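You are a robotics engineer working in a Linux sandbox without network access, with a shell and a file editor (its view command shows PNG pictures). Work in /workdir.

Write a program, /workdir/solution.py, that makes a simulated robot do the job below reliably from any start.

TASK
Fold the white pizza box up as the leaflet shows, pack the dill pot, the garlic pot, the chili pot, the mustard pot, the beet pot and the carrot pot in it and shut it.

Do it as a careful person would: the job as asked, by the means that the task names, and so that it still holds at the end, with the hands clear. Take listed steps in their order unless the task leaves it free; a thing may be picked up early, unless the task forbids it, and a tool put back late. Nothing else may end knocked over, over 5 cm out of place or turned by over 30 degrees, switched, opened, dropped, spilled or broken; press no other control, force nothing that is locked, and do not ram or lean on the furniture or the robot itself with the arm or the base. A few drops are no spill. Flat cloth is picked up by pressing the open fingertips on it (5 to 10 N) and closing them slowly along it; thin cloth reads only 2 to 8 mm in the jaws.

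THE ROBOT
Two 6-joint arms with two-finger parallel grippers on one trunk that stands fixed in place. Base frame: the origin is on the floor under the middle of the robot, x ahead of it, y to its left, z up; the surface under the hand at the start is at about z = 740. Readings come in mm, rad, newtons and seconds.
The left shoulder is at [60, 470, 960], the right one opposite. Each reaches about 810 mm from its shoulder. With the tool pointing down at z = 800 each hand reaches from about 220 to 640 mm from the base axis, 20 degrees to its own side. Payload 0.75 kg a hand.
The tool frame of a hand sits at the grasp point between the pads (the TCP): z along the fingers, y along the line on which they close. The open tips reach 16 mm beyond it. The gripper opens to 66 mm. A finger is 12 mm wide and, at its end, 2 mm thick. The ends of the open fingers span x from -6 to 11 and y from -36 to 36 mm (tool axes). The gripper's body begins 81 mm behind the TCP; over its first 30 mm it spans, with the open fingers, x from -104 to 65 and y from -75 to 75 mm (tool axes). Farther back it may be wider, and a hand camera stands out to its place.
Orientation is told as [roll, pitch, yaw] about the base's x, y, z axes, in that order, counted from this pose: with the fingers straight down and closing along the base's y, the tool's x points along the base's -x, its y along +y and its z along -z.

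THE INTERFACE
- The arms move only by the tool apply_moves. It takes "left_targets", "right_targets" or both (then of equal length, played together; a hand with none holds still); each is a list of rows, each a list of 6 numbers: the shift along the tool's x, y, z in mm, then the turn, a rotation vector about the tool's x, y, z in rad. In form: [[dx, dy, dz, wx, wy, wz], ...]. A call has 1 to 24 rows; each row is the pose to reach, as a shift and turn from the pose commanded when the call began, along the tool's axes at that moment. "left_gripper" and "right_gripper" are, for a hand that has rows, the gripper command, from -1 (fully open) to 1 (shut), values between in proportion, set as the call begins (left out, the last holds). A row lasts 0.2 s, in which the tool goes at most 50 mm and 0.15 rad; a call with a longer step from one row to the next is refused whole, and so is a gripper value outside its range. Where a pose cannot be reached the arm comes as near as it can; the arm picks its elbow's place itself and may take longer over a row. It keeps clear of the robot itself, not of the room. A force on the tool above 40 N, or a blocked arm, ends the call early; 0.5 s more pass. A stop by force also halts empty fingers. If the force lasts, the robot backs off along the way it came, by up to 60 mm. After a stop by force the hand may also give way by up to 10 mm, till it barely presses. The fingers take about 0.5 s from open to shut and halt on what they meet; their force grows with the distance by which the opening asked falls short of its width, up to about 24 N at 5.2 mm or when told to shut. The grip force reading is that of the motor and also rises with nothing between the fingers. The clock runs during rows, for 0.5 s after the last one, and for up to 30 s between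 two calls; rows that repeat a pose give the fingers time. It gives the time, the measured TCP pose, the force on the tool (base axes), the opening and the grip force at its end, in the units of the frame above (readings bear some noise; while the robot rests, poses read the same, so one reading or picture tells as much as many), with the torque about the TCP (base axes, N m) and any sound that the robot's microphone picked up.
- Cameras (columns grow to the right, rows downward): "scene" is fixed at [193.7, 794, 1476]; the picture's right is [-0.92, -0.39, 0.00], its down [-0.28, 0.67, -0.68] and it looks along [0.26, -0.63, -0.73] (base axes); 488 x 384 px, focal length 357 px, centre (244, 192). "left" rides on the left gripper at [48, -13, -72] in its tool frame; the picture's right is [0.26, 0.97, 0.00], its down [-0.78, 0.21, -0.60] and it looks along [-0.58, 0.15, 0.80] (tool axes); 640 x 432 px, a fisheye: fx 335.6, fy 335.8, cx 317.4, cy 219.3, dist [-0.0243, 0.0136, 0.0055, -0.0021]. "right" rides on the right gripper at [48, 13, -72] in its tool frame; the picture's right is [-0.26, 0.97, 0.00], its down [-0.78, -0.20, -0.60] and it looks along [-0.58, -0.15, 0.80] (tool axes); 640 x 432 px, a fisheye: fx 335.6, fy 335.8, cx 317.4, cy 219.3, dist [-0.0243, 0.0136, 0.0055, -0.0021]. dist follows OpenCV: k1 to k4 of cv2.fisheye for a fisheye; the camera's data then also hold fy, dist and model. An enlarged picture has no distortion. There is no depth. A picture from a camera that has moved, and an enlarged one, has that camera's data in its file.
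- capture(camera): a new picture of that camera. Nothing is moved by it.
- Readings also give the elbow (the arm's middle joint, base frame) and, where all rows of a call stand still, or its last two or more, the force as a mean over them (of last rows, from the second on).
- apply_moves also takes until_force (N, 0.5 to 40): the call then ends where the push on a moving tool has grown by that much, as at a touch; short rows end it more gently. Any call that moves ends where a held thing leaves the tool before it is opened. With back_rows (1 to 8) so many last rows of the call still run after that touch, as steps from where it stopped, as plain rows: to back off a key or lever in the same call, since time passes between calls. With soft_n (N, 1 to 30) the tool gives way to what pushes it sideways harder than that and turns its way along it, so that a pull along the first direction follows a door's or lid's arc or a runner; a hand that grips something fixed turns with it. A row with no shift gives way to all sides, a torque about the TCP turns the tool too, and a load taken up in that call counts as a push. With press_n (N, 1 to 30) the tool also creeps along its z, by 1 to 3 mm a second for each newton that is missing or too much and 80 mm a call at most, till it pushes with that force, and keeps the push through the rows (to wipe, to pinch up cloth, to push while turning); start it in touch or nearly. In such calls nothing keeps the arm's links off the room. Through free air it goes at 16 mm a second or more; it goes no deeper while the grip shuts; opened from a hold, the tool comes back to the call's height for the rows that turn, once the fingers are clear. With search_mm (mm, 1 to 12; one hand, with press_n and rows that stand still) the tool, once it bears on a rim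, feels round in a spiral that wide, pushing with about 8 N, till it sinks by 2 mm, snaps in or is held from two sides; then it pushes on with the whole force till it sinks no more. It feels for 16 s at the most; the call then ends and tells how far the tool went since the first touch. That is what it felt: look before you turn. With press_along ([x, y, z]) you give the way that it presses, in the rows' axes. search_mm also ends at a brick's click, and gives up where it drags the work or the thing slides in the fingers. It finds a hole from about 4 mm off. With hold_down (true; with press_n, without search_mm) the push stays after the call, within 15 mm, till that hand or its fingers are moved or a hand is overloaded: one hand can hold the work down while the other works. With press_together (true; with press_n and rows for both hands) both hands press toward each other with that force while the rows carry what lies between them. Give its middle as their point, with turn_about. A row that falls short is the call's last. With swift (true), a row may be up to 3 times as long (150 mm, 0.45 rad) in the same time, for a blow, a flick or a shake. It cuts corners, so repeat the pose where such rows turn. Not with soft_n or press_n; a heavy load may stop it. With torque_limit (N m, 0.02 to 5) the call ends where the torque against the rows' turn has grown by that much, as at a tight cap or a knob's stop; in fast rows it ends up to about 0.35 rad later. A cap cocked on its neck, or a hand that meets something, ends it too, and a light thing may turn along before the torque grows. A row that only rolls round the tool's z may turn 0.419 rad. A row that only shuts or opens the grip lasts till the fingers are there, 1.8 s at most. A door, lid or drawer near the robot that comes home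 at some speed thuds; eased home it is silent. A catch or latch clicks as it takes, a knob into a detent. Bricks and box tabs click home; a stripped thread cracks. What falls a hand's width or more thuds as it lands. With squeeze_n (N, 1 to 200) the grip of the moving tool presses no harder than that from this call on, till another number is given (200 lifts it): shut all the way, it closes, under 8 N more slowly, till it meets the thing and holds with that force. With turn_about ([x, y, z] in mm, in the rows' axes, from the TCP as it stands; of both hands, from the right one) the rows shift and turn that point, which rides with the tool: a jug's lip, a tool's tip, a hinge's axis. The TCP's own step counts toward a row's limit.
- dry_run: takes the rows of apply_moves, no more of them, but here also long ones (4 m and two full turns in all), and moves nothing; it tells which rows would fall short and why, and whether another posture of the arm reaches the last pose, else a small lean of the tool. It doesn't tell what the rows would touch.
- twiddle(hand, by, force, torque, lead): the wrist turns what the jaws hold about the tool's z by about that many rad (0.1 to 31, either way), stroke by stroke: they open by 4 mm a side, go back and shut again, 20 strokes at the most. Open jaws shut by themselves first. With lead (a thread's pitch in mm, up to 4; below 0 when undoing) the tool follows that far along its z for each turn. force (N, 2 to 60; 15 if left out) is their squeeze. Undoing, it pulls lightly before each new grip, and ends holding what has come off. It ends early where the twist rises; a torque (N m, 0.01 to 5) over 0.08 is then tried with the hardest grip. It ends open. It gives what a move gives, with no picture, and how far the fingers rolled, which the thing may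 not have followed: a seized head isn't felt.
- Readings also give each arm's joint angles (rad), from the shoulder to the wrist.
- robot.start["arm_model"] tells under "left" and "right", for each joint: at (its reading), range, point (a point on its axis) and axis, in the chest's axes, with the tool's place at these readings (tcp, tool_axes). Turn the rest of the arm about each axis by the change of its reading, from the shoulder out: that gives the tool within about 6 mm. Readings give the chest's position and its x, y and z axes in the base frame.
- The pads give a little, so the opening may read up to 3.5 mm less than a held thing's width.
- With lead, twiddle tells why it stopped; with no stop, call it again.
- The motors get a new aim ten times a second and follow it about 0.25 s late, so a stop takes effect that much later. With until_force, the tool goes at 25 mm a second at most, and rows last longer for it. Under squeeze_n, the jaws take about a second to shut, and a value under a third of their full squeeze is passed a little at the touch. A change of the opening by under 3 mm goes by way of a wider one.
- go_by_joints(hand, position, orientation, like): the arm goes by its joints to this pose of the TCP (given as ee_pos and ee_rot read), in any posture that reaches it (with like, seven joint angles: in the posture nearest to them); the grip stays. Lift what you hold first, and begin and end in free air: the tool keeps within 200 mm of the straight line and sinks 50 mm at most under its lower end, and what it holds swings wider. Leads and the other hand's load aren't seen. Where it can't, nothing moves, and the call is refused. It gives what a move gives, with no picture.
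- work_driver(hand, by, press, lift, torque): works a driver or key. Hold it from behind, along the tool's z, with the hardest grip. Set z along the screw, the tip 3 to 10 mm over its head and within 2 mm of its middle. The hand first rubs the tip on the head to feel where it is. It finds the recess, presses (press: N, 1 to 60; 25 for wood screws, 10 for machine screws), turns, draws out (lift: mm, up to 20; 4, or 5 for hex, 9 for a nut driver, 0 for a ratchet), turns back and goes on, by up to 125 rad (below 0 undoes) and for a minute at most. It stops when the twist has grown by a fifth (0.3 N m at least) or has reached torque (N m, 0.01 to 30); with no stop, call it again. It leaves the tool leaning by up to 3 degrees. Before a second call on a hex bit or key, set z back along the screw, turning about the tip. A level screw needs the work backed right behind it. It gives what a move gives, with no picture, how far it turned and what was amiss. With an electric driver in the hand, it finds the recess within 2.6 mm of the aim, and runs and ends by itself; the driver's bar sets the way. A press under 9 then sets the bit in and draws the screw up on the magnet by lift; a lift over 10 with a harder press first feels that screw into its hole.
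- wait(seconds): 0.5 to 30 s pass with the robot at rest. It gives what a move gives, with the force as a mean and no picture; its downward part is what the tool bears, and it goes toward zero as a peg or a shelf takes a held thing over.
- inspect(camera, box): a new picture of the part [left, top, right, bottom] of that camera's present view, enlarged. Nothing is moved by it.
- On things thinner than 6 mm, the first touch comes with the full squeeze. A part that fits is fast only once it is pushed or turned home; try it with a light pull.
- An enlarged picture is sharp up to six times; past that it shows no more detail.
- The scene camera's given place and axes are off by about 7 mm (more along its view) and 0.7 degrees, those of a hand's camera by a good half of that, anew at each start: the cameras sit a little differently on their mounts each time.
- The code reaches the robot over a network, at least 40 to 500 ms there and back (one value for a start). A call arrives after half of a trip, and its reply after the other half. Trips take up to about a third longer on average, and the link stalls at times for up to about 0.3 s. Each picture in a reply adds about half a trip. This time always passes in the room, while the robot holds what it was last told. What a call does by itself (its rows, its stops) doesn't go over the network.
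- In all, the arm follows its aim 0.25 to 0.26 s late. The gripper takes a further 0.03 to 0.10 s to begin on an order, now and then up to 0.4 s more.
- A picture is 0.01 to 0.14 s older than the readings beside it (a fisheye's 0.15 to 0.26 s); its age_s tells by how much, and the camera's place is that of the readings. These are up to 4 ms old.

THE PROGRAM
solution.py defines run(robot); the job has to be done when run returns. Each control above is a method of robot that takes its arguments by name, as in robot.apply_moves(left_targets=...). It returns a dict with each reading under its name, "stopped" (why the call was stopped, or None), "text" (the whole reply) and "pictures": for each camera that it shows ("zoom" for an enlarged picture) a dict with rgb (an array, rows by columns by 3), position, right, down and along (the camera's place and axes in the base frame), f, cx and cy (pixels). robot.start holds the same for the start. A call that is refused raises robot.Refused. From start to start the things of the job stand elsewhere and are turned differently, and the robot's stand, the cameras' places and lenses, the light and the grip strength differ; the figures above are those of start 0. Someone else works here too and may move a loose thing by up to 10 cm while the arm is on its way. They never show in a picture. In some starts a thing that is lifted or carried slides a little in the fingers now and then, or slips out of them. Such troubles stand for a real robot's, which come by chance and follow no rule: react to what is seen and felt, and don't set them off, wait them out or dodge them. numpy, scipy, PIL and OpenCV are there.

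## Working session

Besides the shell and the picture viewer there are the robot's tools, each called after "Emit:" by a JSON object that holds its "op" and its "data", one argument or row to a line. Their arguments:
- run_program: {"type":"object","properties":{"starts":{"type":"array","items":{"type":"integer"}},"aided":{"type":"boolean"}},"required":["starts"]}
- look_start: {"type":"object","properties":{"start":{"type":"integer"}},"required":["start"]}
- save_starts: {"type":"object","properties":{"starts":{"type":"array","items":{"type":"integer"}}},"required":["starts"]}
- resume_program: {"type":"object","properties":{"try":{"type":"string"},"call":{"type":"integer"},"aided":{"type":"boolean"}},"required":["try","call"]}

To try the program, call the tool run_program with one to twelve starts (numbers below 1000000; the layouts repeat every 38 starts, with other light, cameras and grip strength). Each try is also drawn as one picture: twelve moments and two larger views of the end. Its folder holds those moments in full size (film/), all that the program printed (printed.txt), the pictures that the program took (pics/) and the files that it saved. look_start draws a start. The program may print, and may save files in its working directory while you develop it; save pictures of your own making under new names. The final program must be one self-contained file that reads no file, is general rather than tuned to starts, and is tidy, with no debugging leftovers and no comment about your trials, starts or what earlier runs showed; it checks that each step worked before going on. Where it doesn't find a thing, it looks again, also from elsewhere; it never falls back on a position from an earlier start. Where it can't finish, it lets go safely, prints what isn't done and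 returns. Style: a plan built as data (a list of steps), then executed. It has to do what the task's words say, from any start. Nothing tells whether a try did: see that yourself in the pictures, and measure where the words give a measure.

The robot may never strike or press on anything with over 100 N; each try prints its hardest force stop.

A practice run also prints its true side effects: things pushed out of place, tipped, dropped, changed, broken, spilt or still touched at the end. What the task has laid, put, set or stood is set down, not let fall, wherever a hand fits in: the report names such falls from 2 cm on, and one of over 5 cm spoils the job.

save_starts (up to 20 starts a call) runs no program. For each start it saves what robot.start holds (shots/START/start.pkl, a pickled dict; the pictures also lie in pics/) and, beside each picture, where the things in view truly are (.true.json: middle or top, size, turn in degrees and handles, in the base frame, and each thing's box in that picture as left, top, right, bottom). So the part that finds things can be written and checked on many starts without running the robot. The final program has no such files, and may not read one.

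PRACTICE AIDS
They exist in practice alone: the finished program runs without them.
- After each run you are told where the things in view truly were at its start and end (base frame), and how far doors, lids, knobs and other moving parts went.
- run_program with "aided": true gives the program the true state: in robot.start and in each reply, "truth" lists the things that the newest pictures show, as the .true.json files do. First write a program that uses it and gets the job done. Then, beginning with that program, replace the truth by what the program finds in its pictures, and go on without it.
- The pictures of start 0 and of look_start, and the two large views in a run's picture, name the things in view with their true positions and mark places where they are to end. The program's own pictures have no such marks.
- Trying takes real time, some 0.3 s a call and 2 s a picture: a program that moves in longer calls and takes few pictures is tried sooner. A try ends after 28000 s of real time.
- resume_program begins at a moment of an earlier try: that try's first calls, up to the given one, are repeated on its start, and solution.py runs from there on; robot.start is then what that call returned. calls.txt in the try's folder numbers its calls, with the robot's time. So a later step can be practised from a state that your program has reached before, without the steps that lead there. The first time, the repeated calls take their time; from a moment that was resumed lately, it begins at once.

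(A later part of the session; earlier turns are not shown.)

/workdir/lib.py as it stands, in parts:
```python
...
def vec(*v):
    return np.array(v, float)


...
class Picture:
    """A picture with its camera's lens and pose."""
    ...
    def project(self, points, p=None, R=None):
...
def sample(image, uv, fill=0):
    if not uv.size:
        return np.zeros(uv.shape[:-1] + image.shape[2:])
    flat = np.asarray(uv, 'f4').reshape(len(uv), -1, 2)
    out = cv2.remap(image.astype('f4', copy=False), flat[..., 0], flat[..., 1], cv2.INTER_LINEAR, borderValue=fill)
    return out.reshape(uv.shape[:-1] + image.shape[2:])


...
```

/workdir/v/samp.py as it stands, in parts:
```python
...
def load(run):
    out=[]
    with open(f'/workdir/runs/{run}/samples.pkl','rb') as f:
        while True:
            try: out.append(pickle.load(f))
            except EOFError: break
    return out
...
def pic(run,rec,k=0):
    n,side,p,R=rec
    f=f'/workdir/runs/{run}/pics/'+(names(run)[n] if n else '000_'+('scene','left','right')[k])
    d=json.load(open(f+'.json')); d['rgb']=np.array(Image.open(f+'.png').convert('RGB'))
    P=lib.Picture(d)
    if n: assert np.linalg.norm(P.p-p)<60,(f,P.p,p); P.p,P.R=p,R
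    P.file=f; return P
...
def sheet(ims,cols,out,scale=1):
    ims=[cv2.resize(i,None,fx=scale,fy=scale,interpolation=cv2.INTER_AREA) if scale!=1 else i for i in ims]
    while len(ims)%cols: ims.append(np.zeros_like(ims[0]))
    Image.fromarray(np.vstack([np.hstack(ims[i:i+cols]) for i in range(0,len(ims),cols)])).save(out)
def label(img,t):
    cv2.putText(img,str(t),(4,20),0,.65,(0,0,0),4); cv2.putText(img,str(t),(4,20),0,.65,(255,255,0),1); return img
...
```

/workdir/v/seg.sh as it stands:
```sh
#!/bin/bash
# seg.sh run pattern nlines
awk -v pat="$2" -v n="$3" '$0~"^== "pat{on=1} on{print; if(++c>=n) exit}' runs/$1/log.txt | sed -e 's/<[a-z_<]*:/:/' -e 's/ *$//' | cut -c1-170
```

View /workdir/runs/059_start75/film.png

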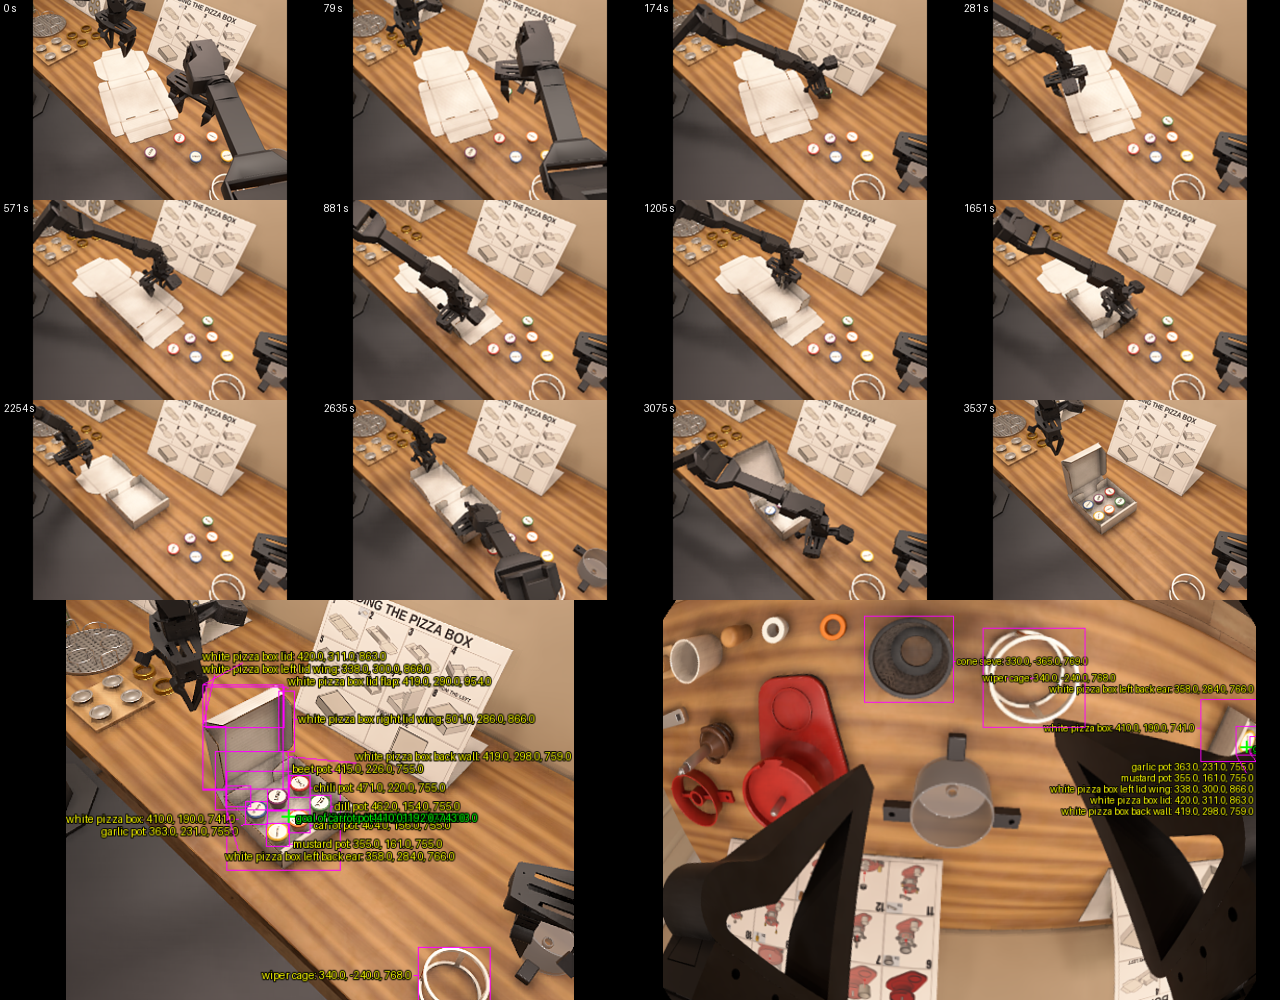

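```bash
cd /workdir; for d in runs/058_* runs/059_*; do n=$(grep -c "^== shut" $d/log.txt); [ $n = 0 ] && continue; echo "$d"; awk '/^== shut/{on=1} on&&/ shut_lid: /{c++; if(c>=7&&c<=12) print}' $d/log.txt | sed -e 's/shut_lid: //' | awk -F'|' '{split($2,a," "); print $1 "|" a[2], a[3] "|" $3}' | cut -c1-100; done
```

```text
runs/058_start0
1704 A -166 3 81 B -139 2 99 ph 34 w 32/1 F 3 4 -0 |76 102| -1 -1 0  
1705 A -167 2 70 B -140 2 89 ph 35 w 32/1 F 2 4 2 |79 104| -1 -1 0  
1706 A -168 2 63 B -142 2 82 ph 36 w 32/1 F 3 3 2 |82 104| -1 -1 0  
1707 A -179 1 66 B -138 1 73 ph 10 w 42/0 F -3 -5 0 |84 92| -1 -1 0  
1708 A -182 1 81 B -139 1 73 ph -10 w 44/0 F -3 -4 -1 |85 92| -1 -1 0  
1714 A -184 0 60 B -141 0 52 ph -10 w 44/0 F -1 -0 2 |92 87| -3 2 1  
runs/058_start1
1772 A -165 4 79 B -138 3 97 ph 34 w 32/1 F 3 4 1 |77 100| -1 0 0  
1773 A -166 3 68 B -139 3 87 ph 35 w 32/1 F 3 4 2 |80 105| -1 0 0  
1774 A -167 2 60 B -142 2 79 ph 37 w 32/1 F 3 5 1 |83 102| -1 0 0  
1775 A -179 1 66 B -138 1 73 ph 10 w 42/0 F -2 -3 -1 |84 92| -1 0 0  
1776 A -180 1 80 B -136 1 73 ph -10 w 44/0 F -2 -4 -1 |85 92| -1 0 0  
1781 A -184 1 59 B -140 1 51 ph -10 w 44/0 F -0 -1 2 |93 87| -4 5 1  
runs/058_start11
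1725 A -165 4 80 B -138 3 98 ph 33 w 32/0 F 2 5 2 |76 101| -1 -1 -0  
1726 A -166 2 71 B -140 2 89 ph 35 w 32/0 F 3 4 0 |79 103| -1 -1 -0  
1727 A -168 2 61 B -142 1 81 ph 37 w 32/2 F 2 5 2 |82 101| -1 -1 -0  
1728 A -179 -0 67 B -138 -0 74 ph 10 w 42/0 F -3 -5 -0 |84 92| -1 -1 -0  
1729 A -181 -0 81 B -137 0 74 ph -10 w 44/0 F -3 -4 -1 |84 92| -1 -1 -0  
1735 A -185 -0 60 B -141 -0 52 ph -10 w 44/0 F 0 0 3 |92 88| -1 2 1  
runs/058_start16
1801 A -164 2 83 B -138 2 101 ph 33 w 32/0 F 2 4 1 |75 99| -1 -2 -0  
1802 A -167 2 72 B -140 2 90 ph 35 w 32/1 F 2 4 1 |78 99| -1 -2 -0  
1803 A -168 2 63 B -142 2 82 ph 36 w 32/1 F 2 4 1 |81 98| -1 -2 -0  
1804 A -180 0 65 B -138 0 73 ph 10 w 42/0 F -3 -4 0 |84 92| -1 -2 -0  
1805 A -181 1 79 B -138 1 72 ph -10 w 44/0 F -3 -4 -2 |85 92| -1 -2 -0  
1811 A -185 -1 61 B -142 -1 53 ph -11 w 44/0 F 0 0 2 |92 88| -5 9 3  
runs/058_start18
1729 A -166 3 79 B -140 3 97 ph 33 w 32/1 F 1 6 2 |76 100| -3 -0 0  
1730 A -168 3 69 B -142 3 87 ph 35 w 32/1 F 3 5 1 |80 100| -3 -0 0  
1731 A -170 3 60 B -143 3 79 ph 36 w 32/2 F 2 5 1 |82 100| -3 -0 0  
1732 A -178 1 67 B -137 1 74 ph 10 w 42/0 F -0 1 -2 |84 91| -3 -0 0  
1733 A -180 0 81 B -137 0 74 ph -9 w 44/0 F -2 -4 -1 |84 91| -3 -0 0  
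1739 A -184 0 59 B -141 1 51 ph -10 w 44/0 F -0 -0 3 |92 87| -4 3 1  
runs/058_start19
1755 A -165 4 78 B -139 3 96 ph 34 w 32/1 F -1 1 1 |77 100| -1 -2 0  
1756 A -165 3 68 B -139 3 86 ph 35 w 32/1 F 3 5 1 |80 105| -1 -2 0  
1757 A -166 2 59 B -140 2 78 ph 37 w 32/2 F 0 3 2 |82 106| -1 -2 0  
1758 A -177 -1 69 B -136 -1 77 ph 10 w 42/1 F -2 -4 1 |83 106| -1 -2 0  
1759 A -179 -0 84 B -135 -0 76 ph -10 w 44/1 F -2 -4 -1 |83 106| -1 -2 0  
1765 A -184 0 58 B -140 0 51 ph -10 w 44/0 F -1 -2 2 |91 80| -0 -2 0  
runs/058_start23
1697 A -163 2 81 B -139 2 97 ph 34 w 29/2 F 2 5 1 |76 108| -2 -0 0  
1698 A -165 0 70 B -140 0 87 ph 35 w 31/2 F 0 2 2 |79 108| -2 -0 0  
1699 A -167 1 61 B -142 0 80 ph 37 w 32/1 F 1 3 1 |82 105| -2 -0 0  
1700 A -179 1 66 B -137 0 74 ph 10 w 42/0 F -3 -5 1 |84 91| -1 -0 0  
1701 A -181 0 81 B -138 0 73 ph -10 w 44/0 F -2 -4 -2 |85 91| -2 -0 0  
1707 A -184 -0 58 B -140 -0 50 ph -10 w 44/0 F 0 -1 2 |93 87| -3 1 0  
runs/058_start26
runs/058_start6
1730 A -164 4 78 B -137 3 96 ph 34 w 32/1 F 2 4 1 |76 103| 0 -5 -0  
1731 A -166 3 68 B -139 3 87 ph 35 w 32/1 F 3 5 1 |79 103| 0 -5 -0  
1732 A -167 3 60 B -141 3 80 ph 37 w 32/1 F 2 5 1 |82 102| 0 -5 -0  
1733 A -178 0 65 B -137 0 72 ph 10 w 42/0 F -0 -2 -2 |84 92| 0 -5 -0  
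1734 A -180 1 79 B -137 1 71 ph -10 w 44/0 F -3 -5 -1 |85 92| 0 -5 -0  
1739 A -182 -1 59 B -139 -1 51 ph -10 w 44/0 F -1 -1 3 |92 88| -4 4 2  
runs/059_start42
1826 A -163 2 84 B -143 2 97 ph 34 w 24/2 F 3 4 1 |77 110| -1 -1 -0  
1827 A -167 0 71 B -142 0 89 ph 35 w 31/3 F -4 -2 2 |79 101| -1 -1 -0  
1828 A -169 2 61 B -143 2 81 ph 37 w 32/1 F 4 5 1 |82 99| -1 -1 -0  
1829 A -179 0 66 B -137 0 74 ph 10 w 42/1 F -3 -5 0 |84 92| -1 -1 -0  
1830 A -180 1 80 B -137 1 73 ph -10 w 44/0 F -2 -4 -1 |84 92| -1 -1 -0  
1836 A -183 2 59 B -140 2 52 ph -10 w 44/0 F 0 0 2 |92 87| -4 6 2  
runs/059_start47
1601 A -164 2 80 B -137 2 98 ph 34 w 32/1 F 3 4 1 |76 98| 0 3 1  
1602 A -166 2 70 B -140 2 88 ph 35 w 32/1 F 2 3 1 |79 98| 0 3 1  
1603 A -167 2 60 B -141 2 79 ph 37 w 32/1 F 1 1 0 |82 97| 1 3 1  
1604 A -179 0 66 B -138 0 74 ph 10 w 42/0 F -3 -5 -0 |84 91| 0 3 1  
1605 A -181 0 80 B -137 1 73 ph -10 w 44/0 F -2 -4 -2 |84 91| 0 3 1  
1611 A -184 -1 59 B -141 -1 52 ph -10 w 44/0 F -0 -1 3 |92 88| -1 5 2  
runs/059_start48
1709 A -164 5 80 B -137 4 98 ph 34 w 32/1 F 1 4 2 |76 104| -1 -1 -0  
1710 A -164 2 70 B -139 1 88 ph 35 w 31/2 F 3 4 1 |80 110| -1 -1 -0  
1711 A -166 1 62 B -142 1 80 ph 37 w 30/2 F 2 2 1 |83 108| -1 -1 -0  
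1712 A -177 -1 68 B -136 -1 76 ph 10 w 42/0 F -3 -4 -1 |84 92| -1 -1 -0  
1713 A -180 -0 83 B -137 -0 75 ph -10 w 44/0 F -2 -3 -1 |84 92| -1 -1 -0  
1719 A -184 0 61 B -141 0 53 ph -10 w 44/0 F -0 0 2 |92 88| -3 3 1  
runs/059_start52
1760 A -165 4 80 B -138 4 98 ph 34 w 32/1 F 1 4 1 |76 106| -3 -0 0  
1761 A -167 3 70 B -140 3 88 ph 35 w 32/2 F 2 5 2 |79 106| -3 -0 0  
1762 A -167 2 61 B -141 2 81 ph 37 w 32/1 F 2 6 2 |82 109| -3 -0 0  
1763 A -178 -0 68 B -137 -0 75 ph 10 w 42/1 F -1 -3 2 |83 111| -3 -0 0  
1764 A -180 -1 81 B -137 -1 74 ph -10 w 44/0 F -2 -3 0 |84 112| -3 -0 0  
1770 A -185 -0 59 B -142 -0 52 ph -10 w 44/0 F 0 -0 2 |92 88| -3 -0 0  
runs/059_start57
1637 A -166 4 80 B -139 4 98 ph 34 w 32/0 F 2 4 0 |76 99| -1 -2 -0  
1638 A -167 3 69 B -141 3 88 ph 35 w 32/2 F 2 5 0 |79 101| -1 -2 -0  
1639 A -168 3 60 B -142 3 79 ph 37 w 32/1 F 1 3 1 |82 101| -1 -2 -0  
1640 A -181 2 68 B -139 2 75 ph 10 w 42/0 F -4 -4 -0 |83 100| -1 -2 -0  
1641 A -181 1 82 B -138 1 75 ph -10 w 44/0 F -2 -3 -1 |83 100| -1 -2 -0  
1647 A -184 1 58 B -141 2 51 ph -10 w 44/0 F -1 0 2 |92 88| -1 -2 -0  
runs/059_start64
1618 A -166 4 78 B -137 3 98 ph 34 w 35/0 F 2 4 1 |74 96| 2 6 2  
1619 A -167 3 68 B -140 3 87 ph 35 w 32/1 F 1 5 2 |80 99| 2 6 2  
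1620 A -167 2 62 B -141 2 81 ph 37 w 32/1 F 3 5 2 |80 99| 2 6 2  
1621 A -178 -1 71 B -137 -1 78 ph 10 w 42/0 F -3 -3 0 |83 92| 1 6 1  
1622 A -180 -1 85 B -136 -0 78 ph -10 w 45/0 F -0 -2 1 |83 92| 1 6 1  
1628 A -184 -0 60 B -141 -0 52 ph -10 w 44/0 F -1 -0 2 |92 87| -0 8 2  
runs/059_start67
1750 A -166 5 79 B -139 5 97 ph 34 w 32/1 F 2 3 0 |76 104| -2 -2 -0  
1751 A -167 4 68 B -141 4 86 ph 35 w 32/0 F 2 4 1 |80 106| -2 -2 -0  
1752 A -168 4 59 B -142 4 78 ph 37 w 32/2 F 2 6 1 |83 105| -2 -2 -0  
1753 A -179 2 66 B -137 2 74 ph 10 w 42/0 F -3 -5 -0 |84 92| -1 -2 -0  
1754 A -181 1 82 B -137 1 74 ph -10 w 44/0 F -3 -4 -2 |84 92| -1 -2 -0  
1760 A -184 0 60 B -141 0 53 ph -10 w 44/0 F -1 -0 2 |92 88| -2 -1 -0  
runs/059_start70
1801 A -165 3 81 B -139 3 99 ph 34 w 32/1 F 2 3 1 |76 98| -0 -1 -0  
1802 A -166 1 71 B -139 1 89 ph 35 w 32/1 F 1 3 1 |79 101| -0 -1 -0  
1803 A -167 1 62 B -142 1 81 ph 37 w 32/1 F 2 2 2 |82 100| -0 -1 -0  
1804 A -177 -0 66 B -135 -0 73 ph 10 w 42/0 F -3 -4 0 |84 92| -0 -1 -0  
1805 A -179 1 80 B -136 1 73 ph -10 w 44/0 F -3 -3 -1 |85 92| -0 -1 -0  
1810 A -184 -1 59 B -140 -1 52 ph -10 w 44/0 F 1 -0 2 |92 87| -2 1 0  
runs/059_start73
1798 A -166 3 80 B -139 3 98 ph 34 w 32/1 F 3 5 1 |76 103| -1 -0 0  
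1799 A -167 2 70 B -140 2 89 ph 34 w 32/2 F 5 6 1 |79 103| -1 -0 0  
1800 A -168 1 60 B -143 1 79 ph 37 w 32/1 F -1 -0 2 |82 102| -1 -0 0  
1801 A -179 -2 67 B -138 -1 74 ph 10 w 42/0 F -4 -4 1 |84 92| -1 0 1  
1802 A -179 -2 81 B -136 -2 74 ph -10 w 44/0 F -0 -3 0 |84 92| -1 0 1  
1808 A -185 -1 59 B -141 -1 52 ph -10 w 44/0 F 1 -0 2 |92 88| 0 2 1  
runs/059_start75
1751 A -165 2 81 B -138 2 99 ph 33 w 33/0 F 2 3 1 |76 97| -0 -1 0  
1752 A -164 1 74 B -145 1 87 ph 35 w 23/2 F -0 2 2 |80 105| 0 -1 0  
1753 A -168 2 62 B -142 2 81 ph 37 w 32/0 F 1 2 2 |82 96| 0 -1 0  
1754 A -180 1 74 B -138 1 81 ph 10 w 43/1 F -1 -0 6 |81 90| 0 -1 0  
1755 A -182 -0 90 B -138 0 82 ph -10 w 45/0 F 2 1 6 |79 91| 0 -1 0  
1761 A -187 -8 91 B -144 -7 82 ph -12 w 44/1 F 9 12 35 |81 88| -7 -4 1  
```

```bash
cd /workdir; v/seg.sh 059_start45 "move pots" 130 | grep -v "^[0-9]* jaws: .*w 6[06]/0" | head -120; grep -c . runs/059_start45/log.txt; cat runs/059_start45/printed.txt
```

```text
== move pots out of the way 39 t=72 real 45
40 swing: r 387 -79 271 w 66/0 F 1 0 -2
42 POTS dill[373.  96.]e2 chil[399. -64.]e0 carr[476.  29.]e1 garl[521. -42.]e2 beet[620.  85.]e3
43 swing: r 394 -258 286 w 66/0 F 3 3 2
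44 swing: r 369 -321 273 w 66/0 F 2 1 1
46 POTS chil[399. -65.]e1 carr[476.  29.]e1 must[644. -99.]e2
47 swing: r 420 -155 271 w 66/0 F -3 -4 -2
49 POTS carr[475.  28.]e2 garl[520. -44.]e3 beet[619.  84.]e4
50 swing: r 336 -309 270 w 66/0 F 2 1 0
51 swing: r 326 -322 267 w 66/0 F 3 2 1
52 swing: l 453 145 194 w 60/0 F -2 1 -0
53 swing: l 475 29 86 w 60/0 F -4 4 -0
55 POTS chil[400. -63.]e1 carr[477.  30.]e1 garl[522. -42.]e1
56 to: l 479 31 42 w 60/0 F 0 -1 1
57 to: l 476 31 38 w 60/0 F 3 -3 -0
58 to: l 477 30 42 w 60/0 F -2 2 -0
59 to: l 480 33 9 w 60/0 F -1 1 2
60 to: l 479 32 5 w 60/0 F 3 -3 -1
61 to: l 472 36 0 w 60/0 F 3 -3 -1
62 jaws: l 472 37 0 w 0/18 F 4 -5 -2
>> Trouble (move pots out of the way): the carrot pot is not in the fingers
63 let_go: l 470 40 1 w 20/0 F -2 3 -1
64 let_go: l 467 45 43 w 20/0 F 5 -5 -2
65 rise: l 467 47 100 w 20/0 F -0 -0 -2
66 swing: l 409 221 236 w 66/0 F 4 -2 -0
67 swing: l 326 322 264 w 66/0 F 4 -2 -0
68 swing: l 442 393 282 w 66/0 F -4 1 -1
70 TRACK 1 1.62 ok  [495.6 343.4] 33.6  ERR [-0.2 -1.1] 0.1  0.1s
71 swing: l 328 322 263 w 66/0 F 2 -1 0
72 swing: r 390 -165 289 w 66/0 F -4 -3 -3
73 swing: r 386 -77 272 w 66/0 F -3 -4 -2
75 POTS dill[373.  96.]e2 chil[399. -65.]e1 garl[520. -43.]e2 carr[564.  17.]e3 beet[620.  84.]e3
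76 swing: r 393 -255 281 w 66/0 F 3 2 0
77 swing: r 368 -319 270 w 66/0 F 3 2 1
79 POTS chil[399. -65.]e1 must[644. -99.]e2
80 swing: r 419 -152 270 w 66/0 F -3 -4 -2
82 POTS garl[520. -44.]e3 carr[564.  17.]e4 beet[619.  84.]e3
83 swing: r 337 -309 269 w 66/0 F 2 2 0
84 swing: r 326 -321 264 w 66/0 F 3 2 1
85 swing: l 503 144 199 w 60/0 F -3 2 -0
86 swing: l 566 18 90 w 60/0 F -4 3 -0
88 POTS garl[522. -42.]e0 carr[567.  18.]e0 beet[623.  86.]e1
89 to: l 570 20 41 w 60/0 F -0 -1 1
90 to: l 567 20 37 w 60/0 F -5 4 0
91 to: l 568 20 37 w 60/0 F 4 -4 -2
92 to: l 569 21 7 w 60/0 F -2 2 1
93 to: l 568 20 5 w 60/0 F 4 -3 -1
94 to: l 565 18 4 w 60/0 F 3 -2 -1
95 jaws: l 563 18 3 w 38/22 F -0 0 1
96 to: l 565 20 30 w 38/23 F 1 -0 -2
97 to: l 571 16 52 w 38/23 F 5 -5 -3
98 to: l 569 18 47 w 38/23 F 6 -6 -2
99 swing: l 357 -26 43 w 38/22 F 2 -4 -2
100 swing: l 348 -25 42 w 38/23 F 2 -3 -2
101 to: l 349 -25 20 w 38/23 F -0 -0 1
102 to: l 344 -25 16 w 38/23 F 0 -1 1
103 to: l 346 -23 15 w 38/23 F -1 2 1
104 carry: l 346 -25 10 w 38/23 F -1 3 1
105 jaws: l 347 -25 10 w 54/0 F -2 3 1
106 rise: l 349 -25 84 w 54/0 F 0 0 -2
107 swing: l 591 58 90 w 60/0 F -5 5 -1
108 swing: l 625 85 89 w 60/0 F -1 1 1
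110 POTS beet[623.  85.]e1
111 to: l 627 86 45 w 60/0 F 1 -1 0
112 to: l 619 86 30 w 60/0 F 7 -5 -2
113 to: l 625 84 46 w 60/0 F -2 0 -1
114 to: l 624 82 12 w 60/0 F 2 -1 1
115 to: l 621 87 1 w 60/0 F 4 -4 -0
116 to: l 623 84 10 w 60/0 F -1 1 -1
117 jaws: l 625 82 16 w 41/23 F 5 -3 -2
118 to: l 624 87 37 w 41/23 F 7 -4 -2
119 to: l 622 86 44 w 41/23 F 6 -4 -3
120 to: l 621 85 45 w 41/23 F 7 -6 -2
121 swing: l 344 -100 39 w 41/23 F 2 -6 -1
122 to: l 345 -99 18 w 41/23 F -0 0 1 !! heard: thud, thud
123 to: l 345 -98 15 w 41/23 F -2 5 1
124 to: l 346 -102 18 w 41/23 F -0 1 -1
125 carry: l 347 -101 14 w 41/23 F -1 2 6
126 jaws: l 347 -102 14 w 54/0 F 0 -0 0
127 rise: l 347 -100 83 w 54/0 F 0 -1 -2
128 swing: l 404 144 210 w 66/0 F 3 -3 -0
129 swing: l 323 320 266 w 66/0 F 3 -2 0
130 swing: r 414 -106 210 w 60/0 F -2 -3 -0
131 swing: r 374 97 89 w 60/0 F -3 -5 0
133 POTS dill[374.  97.]e1
134 to: r 375 101 49 w 60/0 F 1 1 0
135 to: r 372 97 35 w 60/0 F 1 3 -0
136 to: r 375 96 42 w 60/0 F -1 -3 -0
137 to: r 373 98 10 w 60/0 F -0 -1 1
138 to: r 371 97 8 w 60/0 F -3 -5 1
139 to: r 373 96 9 w 60/0 F -2 -2 0
140 jaws: r 374 98 9 w 39/23 F 2 2 0
141 to: r 370 94 29 w 39/23 F 0 0 -3
142 to: r 374 101 53 w 39/24 F 5 6 -2
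143 to: r 372 97 44 w 39/23 F 1 1 2
144 swing: r 462 -85 41 w 39/23 F 3 3 -2
145 to: r 463 -84 19 w 39/23 F -2 -2 1
146 to: r 466 -82 18 w 39/24 F -1 -0 2
147 to: r 464 -86 14 w 39/23 F 0 0 1
148 carry: r 463 -85 10 w 39/22 F -2 -3 1
149 jaws: r 463 -83 10 w 54/0 F -2 -2 1
150 rise: r 460 -83 84 w 54/0 F -0 0 -2
151 swing: r 360 -284 244 w 66/0 F 3 2 -1
152 swing: r 322 -319 265 w 66/0 F 2 1 0
== fold up one side wall 152 t=288 real 147
153 swing: A -92 -0 129 B -59 -58 128 ph -1 w 66/0 F 1 -2 1 | 0 | -0 -1 -0
155 TRACK 1 3.24 ok ls [494.4 344.5] 33.6  ERR [-0.6  0.4] 0.0  0.4s
site ('left side',) -1 0 2.37
156 swing: A -13 -0 72 B 53 0 68 ph -3 w 66/0 F -1 1 2 | 0 | -1 0 -0
157 to: A -12 2 11 B 54 2 8 ph -3 w 66/0 F 0 1 0 | 0 | -1 0 -0
158 to: A -13 -2 7 B 53 -2 4 ph -2 w 66/0 F 1 -3 1 | 0 | -1 0 -0
159 to: A -13 1 7 B 53 0 5 ph -2 w 66/0 F 2 -3 2 | 0 | -1 0 -0
160 to: A -13 1 8 B 53 1 6 ph -2 w 66/0 F -1 3 -2 | 0 | -1 0 -0
161 to: A -12 0 8 B 54 0 6 ph -2 w 66/0 F -2 2 -2 | 0 | -1 0 -0
162 plant: A -13 1 4 B 53 2 1 ph -2 w 66/0 F 2 -1 2 | 0 | -1 0 -0
163 press: A -13 1 3 B 53 1 -0 ph -2 w 66/0 F -1 -1 4 | 0 | -1 0 -0
164 press: A -11 1 2 B 48 1 -0 ph -2 w 59/6 F 1 -2 8 | 0 | 1 0 -0
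165 stroke: A -8 0 2 B 47 1 0 ph -2 w 55/1 F 5 -2 19 | 1 | 0 0 -0
1882
Trouble (move pots out of the way): the carrot pot is not in the fingers
Trouble (pack the six pots): not found: the chili pot
Trouble (pack the six pots): not found: the chili pot
Trouble (pack the six pots): not found: the chili pot
Trouble (pack the six pots): not found: the chili pot
Trouble (pack the six pots): not found: the chili pot
Trouble (pack the six pots): not found: the chili pot
Trouble (pack the six pots): not found: the chili pot
Trouble (pack the six pots): not found: the chili pot
Not done: pack the six pots; shut the lid
```

View /workdir/runs/059_start45/film.png

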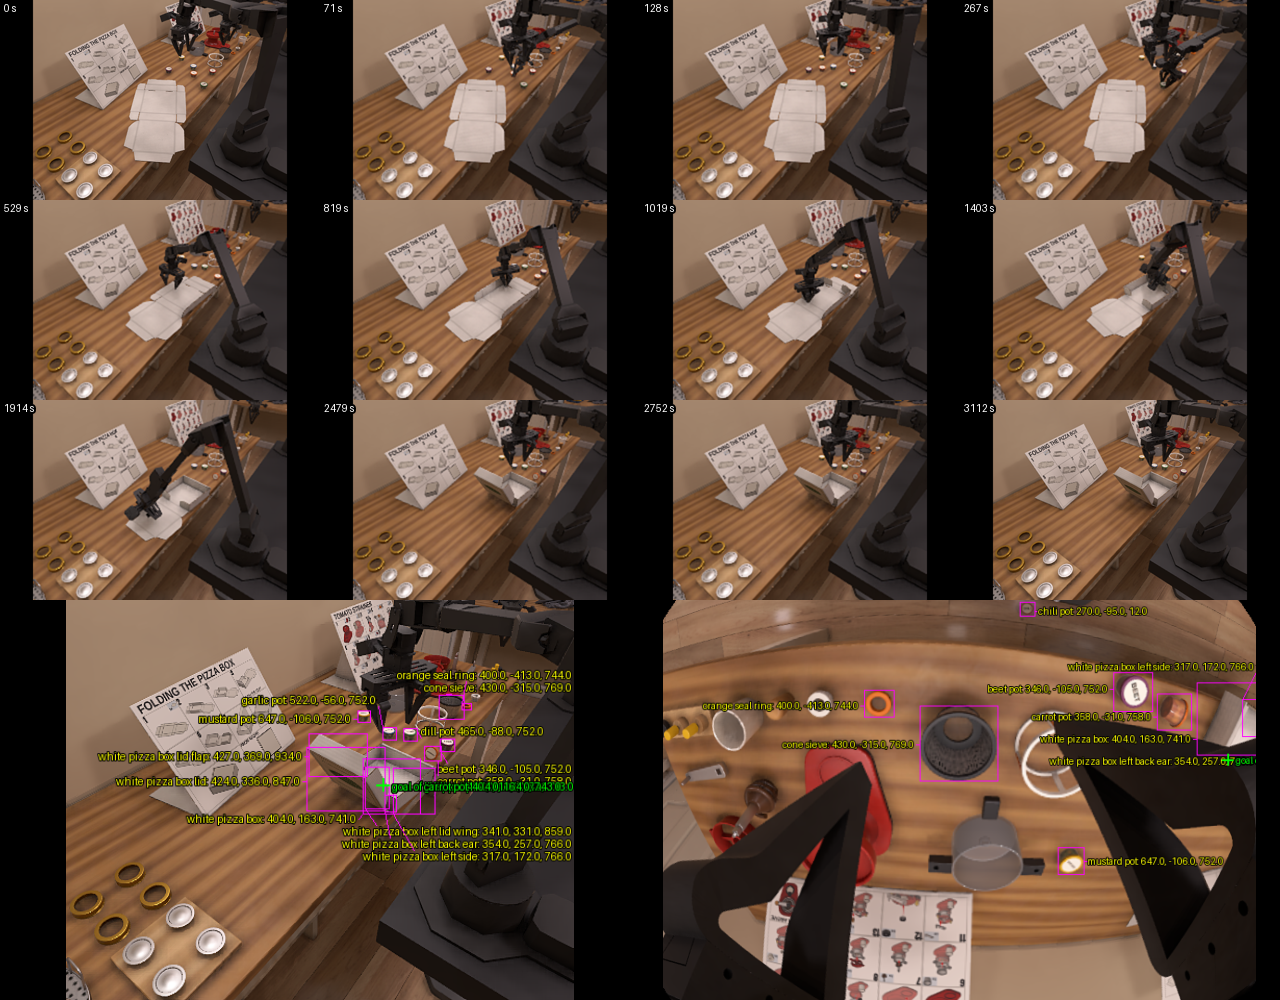

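```bash
cd /workdir; grep "POTS\|^==" runs/059_start45/log.txt | cut -c1-150 | sed -n 1,60p; grep -l slipped runs/05*/log.txt; grep -c thud runs/05[6-9]*/log.txt | grep -v ":0"
```

```text
== find the blank 0 t=0 real 0
== measure the room on the table 17 t=27 real 20
== calibrate the right hand 22 t=42 real 27
== move pots out of the way 39 t=72 real 45
42 POTS dill[373.  96.]e2 chil[399. -64.]e0 carr[476.  29.]e1 garl[521. -42.]e2 beet[620.  85.]e3
46 POTS chil[399. -65.]e1 carr[476.  29.]e1 must[644. -99.]e2
49 POTS carr[475.  28.]e2 garl[520. -44.]e3 beet[619.  84.]e4
55 POTS chil[400. -63.]e1 carr[477.  30.]e1 garl[522. -42.]e1
75 POTS dill[373.  96.]e2 chil[399. -65.]e1 garl[520. -43.]e2 carr[564.  17.]e3 beet[620.  84.]e3
79 POTS chil[399. -65.]e1 must[644. -99.]e2
82 POTS garl[520. -44.]e3 carr[564.  17.]e4 beet[619.  84.]e3
88 POTS garl[522. -42.]e0 carr[567.  18.]e0 beet[623.  86.]e1
110 POTS beet[623.  85.]e1
133 POTS dill[374.  97.]e1
== fold up one side wall 152 t=288 real 147
== fold up the other side wall 298 t=516 real 281
== fold in the right front ear 441 t=742 real 418
== fold in the left front ear 527 t=876 real 503
== fold in the right back ear 596 t=982 real 568
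== fold in the left back ear 716 t=1159 real 678
== crease the inner wall 803 t=1291 real 774
== fold up the front wall 910 t=1458 real 897
== roll the inner wall over until its tabs click 986 t=1582 real 987
== fold up the right lid wing 1075 t=1717 real 1092
== fold up the left lid wing 1212 t=1944 real 1247
== fold up the lid flap 1310 t=2097 real 1344
== fold up the back wall and the lid 1386 t=2199 real 1413
== pack the six pots 1439 t=2331 real 1496
1456 POTS beet[ 345. -102.]e0 dill[463. -85.]e1 garl[519. -52.]e2
1460 POTS beet[ 344. -103.]e1 dill[462. -85.]e2 must[644. -99.]e2
1463 POTS dill[462. -85.]e2 garl[518. -52.]e3
1466 POTS beet[ 344. -102.]e1 dill[463. -84.]e1 must[644. -99.]e3
1469 POTS beet[ 344. -101.]e1 dill[462. -83.]e2
1472 POTS garl[519. -54.]e3
1476 POTS beet[ 343. -103.]e2 must[ 642. -100.]e4
1480 POTS dill[465. -83.]e1 garl[521. -50.]e1
1483 POTS beet[ 345. -100.]e2 carr[358. -12.]e16 dill[463. -82.]e1 garl[520. -49.]e2 must[646. -99.]e1
1486 POTS dill[465. -83.]e1 garl[521. -50.]e1
1489 POTS beet[ 345. -101.]e1 dill[464. -83.]e1 garl[520. -50.]e1 must[647. -98.]e2
1493 POTS 
1496 POTS 
1505 POTS beet[ 345. -102.]e0 dill[463. -85.]e1 garl[519. -52.]e2
1509 POTS beet[ 344. -103.]e1 dill[462. -85.]e2 must[644. -99.]e2
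1512 POTS dill[462. -85.]e3 garl[518. -52.]e3
1515 POTS beet[ 345. -102.]e1 dill[463. -84.]e1 must[644. -98.]e2
1518 POTS beet[ 344. -101.]e1
1521 POTS garl[519. -54.]e3
1525 POTS beet[ 343. -103.]e2 must[ 643. -100.]e4
1529 POTS dill[465. -83.]e1
1532 POTS beet[ 345. -100.]e2 carr[358. -12.]e16 dill[463. -82.]e2 garl[520. -49.]e3 must[646. -98.]e2
1535 POTS dill[465. -83.]e1 garl[521. -50.]e1
1538 POTS beet[ 345. -101.]e1 dill[464. -83.]e1 garl[520. -50.]e1 must[647. -99.]e1
1542 POTS 
1545 POTS 
1554 POTS dill[463. -85.]e2 garl[518. -52.]e2
1558 POTS beet[ 344. -103.]e1 dill[462. -85.]e2 must[644. -99.]e2
1561 POTS dill[462. -86.]e3 garl[518. -53.]e3
1564 POTS beet[ 344. -102.]e1 dill[463. -84.]e1 must[644. -99.]e3
1567 POTS beet[ 344. -102.]e1 dill[462. -84.]e2
1570 POTS garl[519. -54.]e3
runs/059_start45/log.txt:1
```

```bash
cd /workdir; cat > /tmp/a.py <<'E'
import sys; sys.path.insert(0,'v')
from samp import *
run='059_start45'; S=load(run); ims=[]
tr=[s for s in S if s['pics'][0][0]>100 and s['kind']=='track']
import lib
for s in S:
    if len(ims)>=24: break
    n=s['pics'][-1][0]
    if n<105: continue
    P=pic(run,s['pics'][-1]); uv=P.project(lib.vec(350,-25,752))
    x=(lib.vec(350,-25,752)-P.p)@P.R
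    if 40<uv[0]<600 and 40<uv[1]<392 and x[2]>0 and P.dark[int(uv[1]),int(uv[0])]<.5:
        u,v=uv.astype(int); ims.append(label(cv2.resize(P.rgb[v-40:v+40,u-40:u+40],(200,200)),n))
sheet(ims,6,'/tmp/a.png')
E
python /tmp/a.py
```

```text
(no output)
```

View /tmp/a.png

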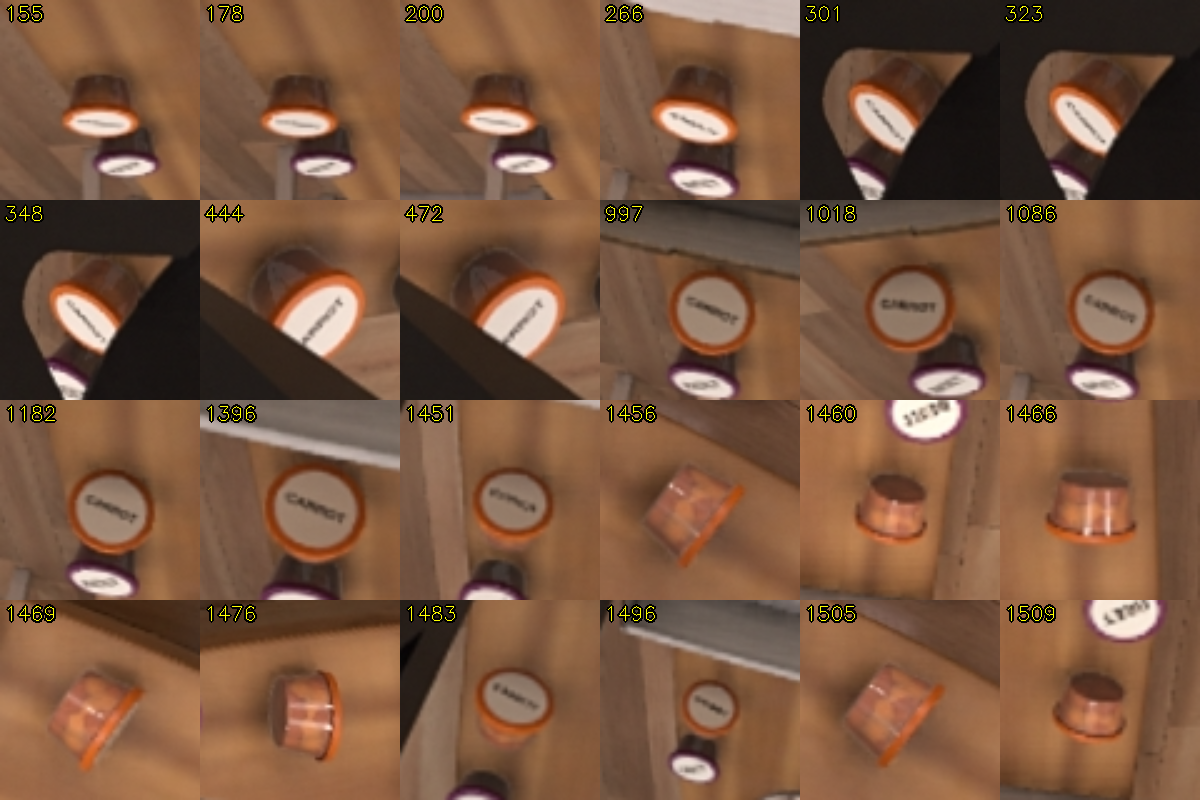

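```bash
cd /workdir; grep "TRACK.* ok\|^==\|move_box" runs/059_start45/log.txt | sed -n 5,95p | awk '{ if ($2=="TRACK") {printf "%s ", $0; print ""} else print }' | sed -e 's/ERR.*//' | cut -c1-75; ls shots | head -50 | tr '\n' ' '
```

```text
70 TRACK 1 1.62 ok  [495.6 343.4] 33.6  
== fold up one side wall 152 t=288 real 147
155 TRACK 1 3.24 ok ls [494.4 344.5] 33.6  
178 TRACK 1 3.24 ok ls [505.3 352.6] 34.8 ls=7 
200 TRACK 1 3.05 ok ls [504.8 352.5] 34.4 ls=28 lbe=-1 
226 TRACK 1 2.73 ok ls [503.6 348. ] 33.2 ls=45 
256 TRACK 1 2.93 ok ls [505.8 354.7] 34.0 ls=72 
257 swing<move_box<settle_box: l 430 303 80 w 44/0 F -3 1 -0 
258 to<move_box<settle_box: l 427 302 25 w 44/0 F 1 0 1 
259 jaws<move_box<settle_box: l 428 303 25 w 2/23 F 0 1 6 
260 move_box<settle_box<stand_flap: l 324 235 27 w 2/23 F 4 -1 -1 
261 to<move_box<settle_box: l 322 235 25 w 2/23 F -1 3 4 
262 jaws<move_box<settle_box: l 322 235 25 w 30/0 F -2 1 1 
266 TRACK 1 1.62 ok  [408.7 226.2] -5.5 ls=73 
269 TRACK 1 2.69 ok ls [410.  226.3] -5.3 ls=72 lfe=2 
298 TRACK 1 3.27 ok ls [412.7 226.2] -5.4 ls=84 lbe=-3 
== fold up the other side wall 298 t=516 real 281
301 TRACK 1 2.92 ok rs [412.  225.7] -5.5 ls=84 lbe=-3 
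323 TRACK 1 1.82 ok rs [407.8 226.5] -5.1 ls=84 lbe=-3 rs=2 rfe=1 
348 TRACK 1 2.58 ok rs [396.7 224.9] -3.2 ls=84 lbe=-3 rs=23 rfe=1 rbe=-1 
373 TRACK 1 2.58 ok rs [397.8 224.9] -1.1 ls=83 lfe=-3 lbe=-3 rs=43 
401 TRACK 1 1.80 ok rs [390.  226.6] -2.2 ls=83 lfe=-4 lbe=-3 rs=72 
402 swing<move_box<settle_box: l 303 228 82 w 44/0 F 2 -2 -0 
403 to<move_box<settle_box: l 300 226 24 w 44/0 F 0 -0 1 
404 to<move_box<settle_box: l 299 230 23 w 44/0 F 1 -1 -1 
405 jaws<move_box<settle_box: l 299 232 24 w 2/23 F 1 -1 -1 
406 move_box<settle_box<stand_flap: l 327 232 28 w 2/23 F -1 2 1 
407 to<move_box<settle_box: l 327 234 25 w 2/23 F 1 -1 1 
408 jaws<move_box<settle_box: l 326 234 24 w 30/0 F -0 -0 1 
412 TRACK 1 1.62 ok  [412.4 224.2] -5.8 ls=84 lfe=-4 lbe=-4 rs=72 
415 TRACK 1 2.47 ok rs [412.5 224.1] -5.8 ls=84 lfe=-4 lbe=-4 rs=72 rfe=1 
441 TRACK 1 2.22 ok rs [403.6 227.8] -5.7 ls=84 lfe=-4 lbe=-4 rs=83 
== fold in the right front ear 441 t=742 real 418
444 TRACK 1 2.14 ok rfe [403.4 227.9] -5.7 ls=84 lfe=-4 lbe=-4 rs=82 
472 TRACK 1 2.32 ok rfe [403.6 234.7] -6.9 ls=83 lfe=-5 lbe=-4 rs=82 rfe=43
500 TRACK 1 2.64 ok rfe [404.  237.2] -7.5 ls=84 lfe=-4 lbe=-4 rs=76 rfe=74
527 TRACK 1 2.57 ok rfe [400.1 239. ] -6.8 ls=84 lfe=-4 lbe=-5 rs=73 rfe=82
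== fold in the left front ear 527 t=876 real 503
528 swing<move_box<settle_box: l 314 247 82 w 44/0 F 2 -2 -2 
529 to<move_box<settle_box: l 311 249 25 w 44/0 F -0 -1 1 
530 jaws<move_box<settle_box: l 312 249 25 w 2/23 F -0 0 3 
531 move_box<settle_box<fold_ear: l 326 233 27 w 2/23 F -3 2 1 
532 to<move_box<settle_box: l 326 233 25 w 2/23 F 0 -0 1 
533 jaws<move_box<settle_box: l 325 234 24 w 30/0 F 1 -0 2 
537 TRACK 1 1.62 ok  [411.9 225.9] -5.8 ls=85 lfe=-4 lbe=-4 rs=73 rfe=83 
540 TRACK 1 1.96 ok lfe [412.6 225.1] -5.8 ls=85 lfe=-3 lbe=-3 rs=73 rfe=82
570 TRACK 1 1.40 ok lfe [407.6 231.4] -5.6 ls=85 lfe=43 lbe=-3 rs=73 rfe=81
596 TRACK 1 2.19 ok lfe [405.9 232.7] -5.6 ls=81 lfe=79 lbe=-3 rs=73 rfe=81
== fold in the right back ear 596 t=982 real 568
599 TRACK 1 1.99 ok rbe [405.9 232.4] -5.6 ls=81 lfe=79 lbe=-4 rs=73 rfe=81
628 TRACK 1 1.73 ok rbe [407.9 232.2] -5.6 ls=81 lfe=79 lbe=-4 rs=82 rfe=82
655 TRACK 1 2.40 ok rbe [408.2 232.4] -5.7 ls=81 lfe=79 lbe=-4 rs=73 rfe=81
685 TRACK 1 2.68 ok rbe [405.5 219.3] -8.4 ls=81 lfe=79 lbe=-4 rs=70 rfe=80
716 TRACK 1 2.75 ok rbe [404.  204.6] -10.8 ls=81 lfe=79 lbe=-4 rs=70 rfe=8
== fold in the left back ear 716 t=1159 real 678
719 TRACK 1 2.87 ok lbe [404.  204.5] -10.8 ls=81 lfe=80 lbe=-4 rs=69 rfe=8
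747 TRACK 1 2.39 ok lbe [403.2 194.6] -10.1 ls=85 lfe=80 lbe=38 rs=69 rfe=8
775 TRACK 1 3.04 ok lbe [398.7 190.9] -9.8 ls=80 lfe=78 lbe=72 rs=69 rfe=80
803 TRACK 1 2.38 ok lbe [394.9 189. ] -9.9 ls=79 lfe=78 lbe=90 rs=69 rfe=79
== crease the inner wall 803 t=1291 real 774
806 TRACK 1 2.11 ok wt,iw [394.5 188.6] -9.9 ls=79 lfe=78 lbe=89 rs=69 rfe=
829 TRACK 1 2.20 ok wt,iw [396.  206.7] -10.2 iw=5 ls=79 lfe=78 lbe=89 rs=6
854 TRACK 1 2.52 ok wt,iw [400.8 205.7] -10.3 wt=1 iw=27 ls=80 lfe=77 lbe=8
884 TRACK 1 2.22 ok wt,iw [403.5 215.8] -9.7 wt=3 iw=65 ls=80 lfe=77 lbe=88
910 TRACK 1 1.58 ok wt,iw [400.8 224. ] -10.7 wt=10 iw=75 ls=80 lfe=77 lbe=
== fold up the front wall 910 t=1458 real 897
913 TRACK 1 1.22 ok fw,wt,iw [400.9 224.1] -10.7 wt=10 iw=75 ls=80 lfe=77 l
939 TRACK 1 1.66 ok fw,wt,iw [403.4 230.9] -11.1 fw=23 wt=10 iw=74 ls=80 lf
966 TRACK 1 1.95 ok fw,wt,iw [401.1 229. ] -12.5 fw=39 wt=10 iw=76 ls=78 lf
986 TRACK 1 1.64 ok fw,wt,iw [397.2 234.1] -13.3 fw=51 wt=12 iw=67 ls=78 lf
== roll the inner wall over until its tabs click 986 t=1582 real 987
987 swing<move_box<settle_box: l 309 254 81 w 44/0 F 3 -3 -1 
988 to<move_box<settle_box: l 309 256 26 w 44/0 F 1 0 -0 
989 to<move_box<settle_box: l 308 255 23 w 44/0 F -2 2 0 
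990 jaws<move_box<settle_box: l 308 254 23 w 2/24 F -1 0 1 
991 move_box<settle_box<roll_front: l 325 234 26 w 2/23 F -2 1 0 
992 to<move_box<settle_box: l 325 234 25 w 2/23 F -2 3 1 
993 jaws<move_box<settle_box: l 325 233 26 w 30/0 F -2 2 2 
997 TRACK 1 1.62 ok  [411.1 224.8] -6.2 fw=50 wt=11 iw=66 ls=80 lfe=77 lbe=
1000 TRACK 1 1.29 ok ls,rs [411.2 224.4] -6.1 fw=50 wt=11 iw=66 ls=85 lfe=7
1018 TRACK 1 1.77 ok rs [400.6 229. ] -6.7 fw=49 wt=10 iw=66 ls=85 lfe=80 l
1022 TRACK 1 1.82 ok fw,wt,iw [401.5 228.7] -6.8 fw=50 wt=5 iw=71 ls=84 lfe
1075 TRACK 2 1.20 ok fw,wt,iw [391.  224.4] -2.5 fw=90 wt=82 iw=98 ls=87 lf
== fold up the right lid wing 1075 t=1717 real 1092
1076 swing<move_box<settle_box: l 305 227 83 w 44/0 F 2 -2 -2 
1077 to<move_box<settle_box: l 304 228 25 w 44/0 F 0 -0 2 
1078 jaws<move_box<settle_box: l 304 228 24 w 2/23 F -0 1 7 
1079 move_box<settle_box<raise_flap: l 329 233 25 w 2/23 F -3 2 1 
1080 to<move_box<settle_box: l 330 232 25 w 2/23 F 2 -2 -1 
1081 to<move_box<settle_box: l 329 233 25 w 2/23 F 3 -0 -2 
1082 jaws<move_box<settle_box: l 328 233 25 w 30/0 F 2 -2 -2 
0 1 10 11 12 13 14 15 16 17 18 19 2 20 21 22 23 24 25 26 27 28 29 3 30 31 32 33 34 35 36 37 4 5 6 7 8 9 
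```

```bash
cd /workdir; cat > /tmp/a.py <<'E'
import sys; sys.path.insert(0,'v')
from samp import *
import lib
ims=[]
for s in range(38):
    try: st=pickle.load(open(f'shots/{s}/start.pkl','rb'))
    except Exception as e: print(s,e); continue
    P=lib.Picture(st['pictures']['scene'])
    x,y=np.mgrid[450:150:-2,500:-300:-2]; g=np.dstack([x,y,np.full(x.shape,740)]).astype(float)
    im=lib.sample(P.rgb,P.project(g)).astype('u1')
    for xx in (200,250,300,350): im[(450-xx)//2,::6]=(0,255,255)
    ims.append(label(im,s))
sheet(ims,4,'/tmp/a.png')
E
python /tmp/a.py
```

```text
(no output)
```

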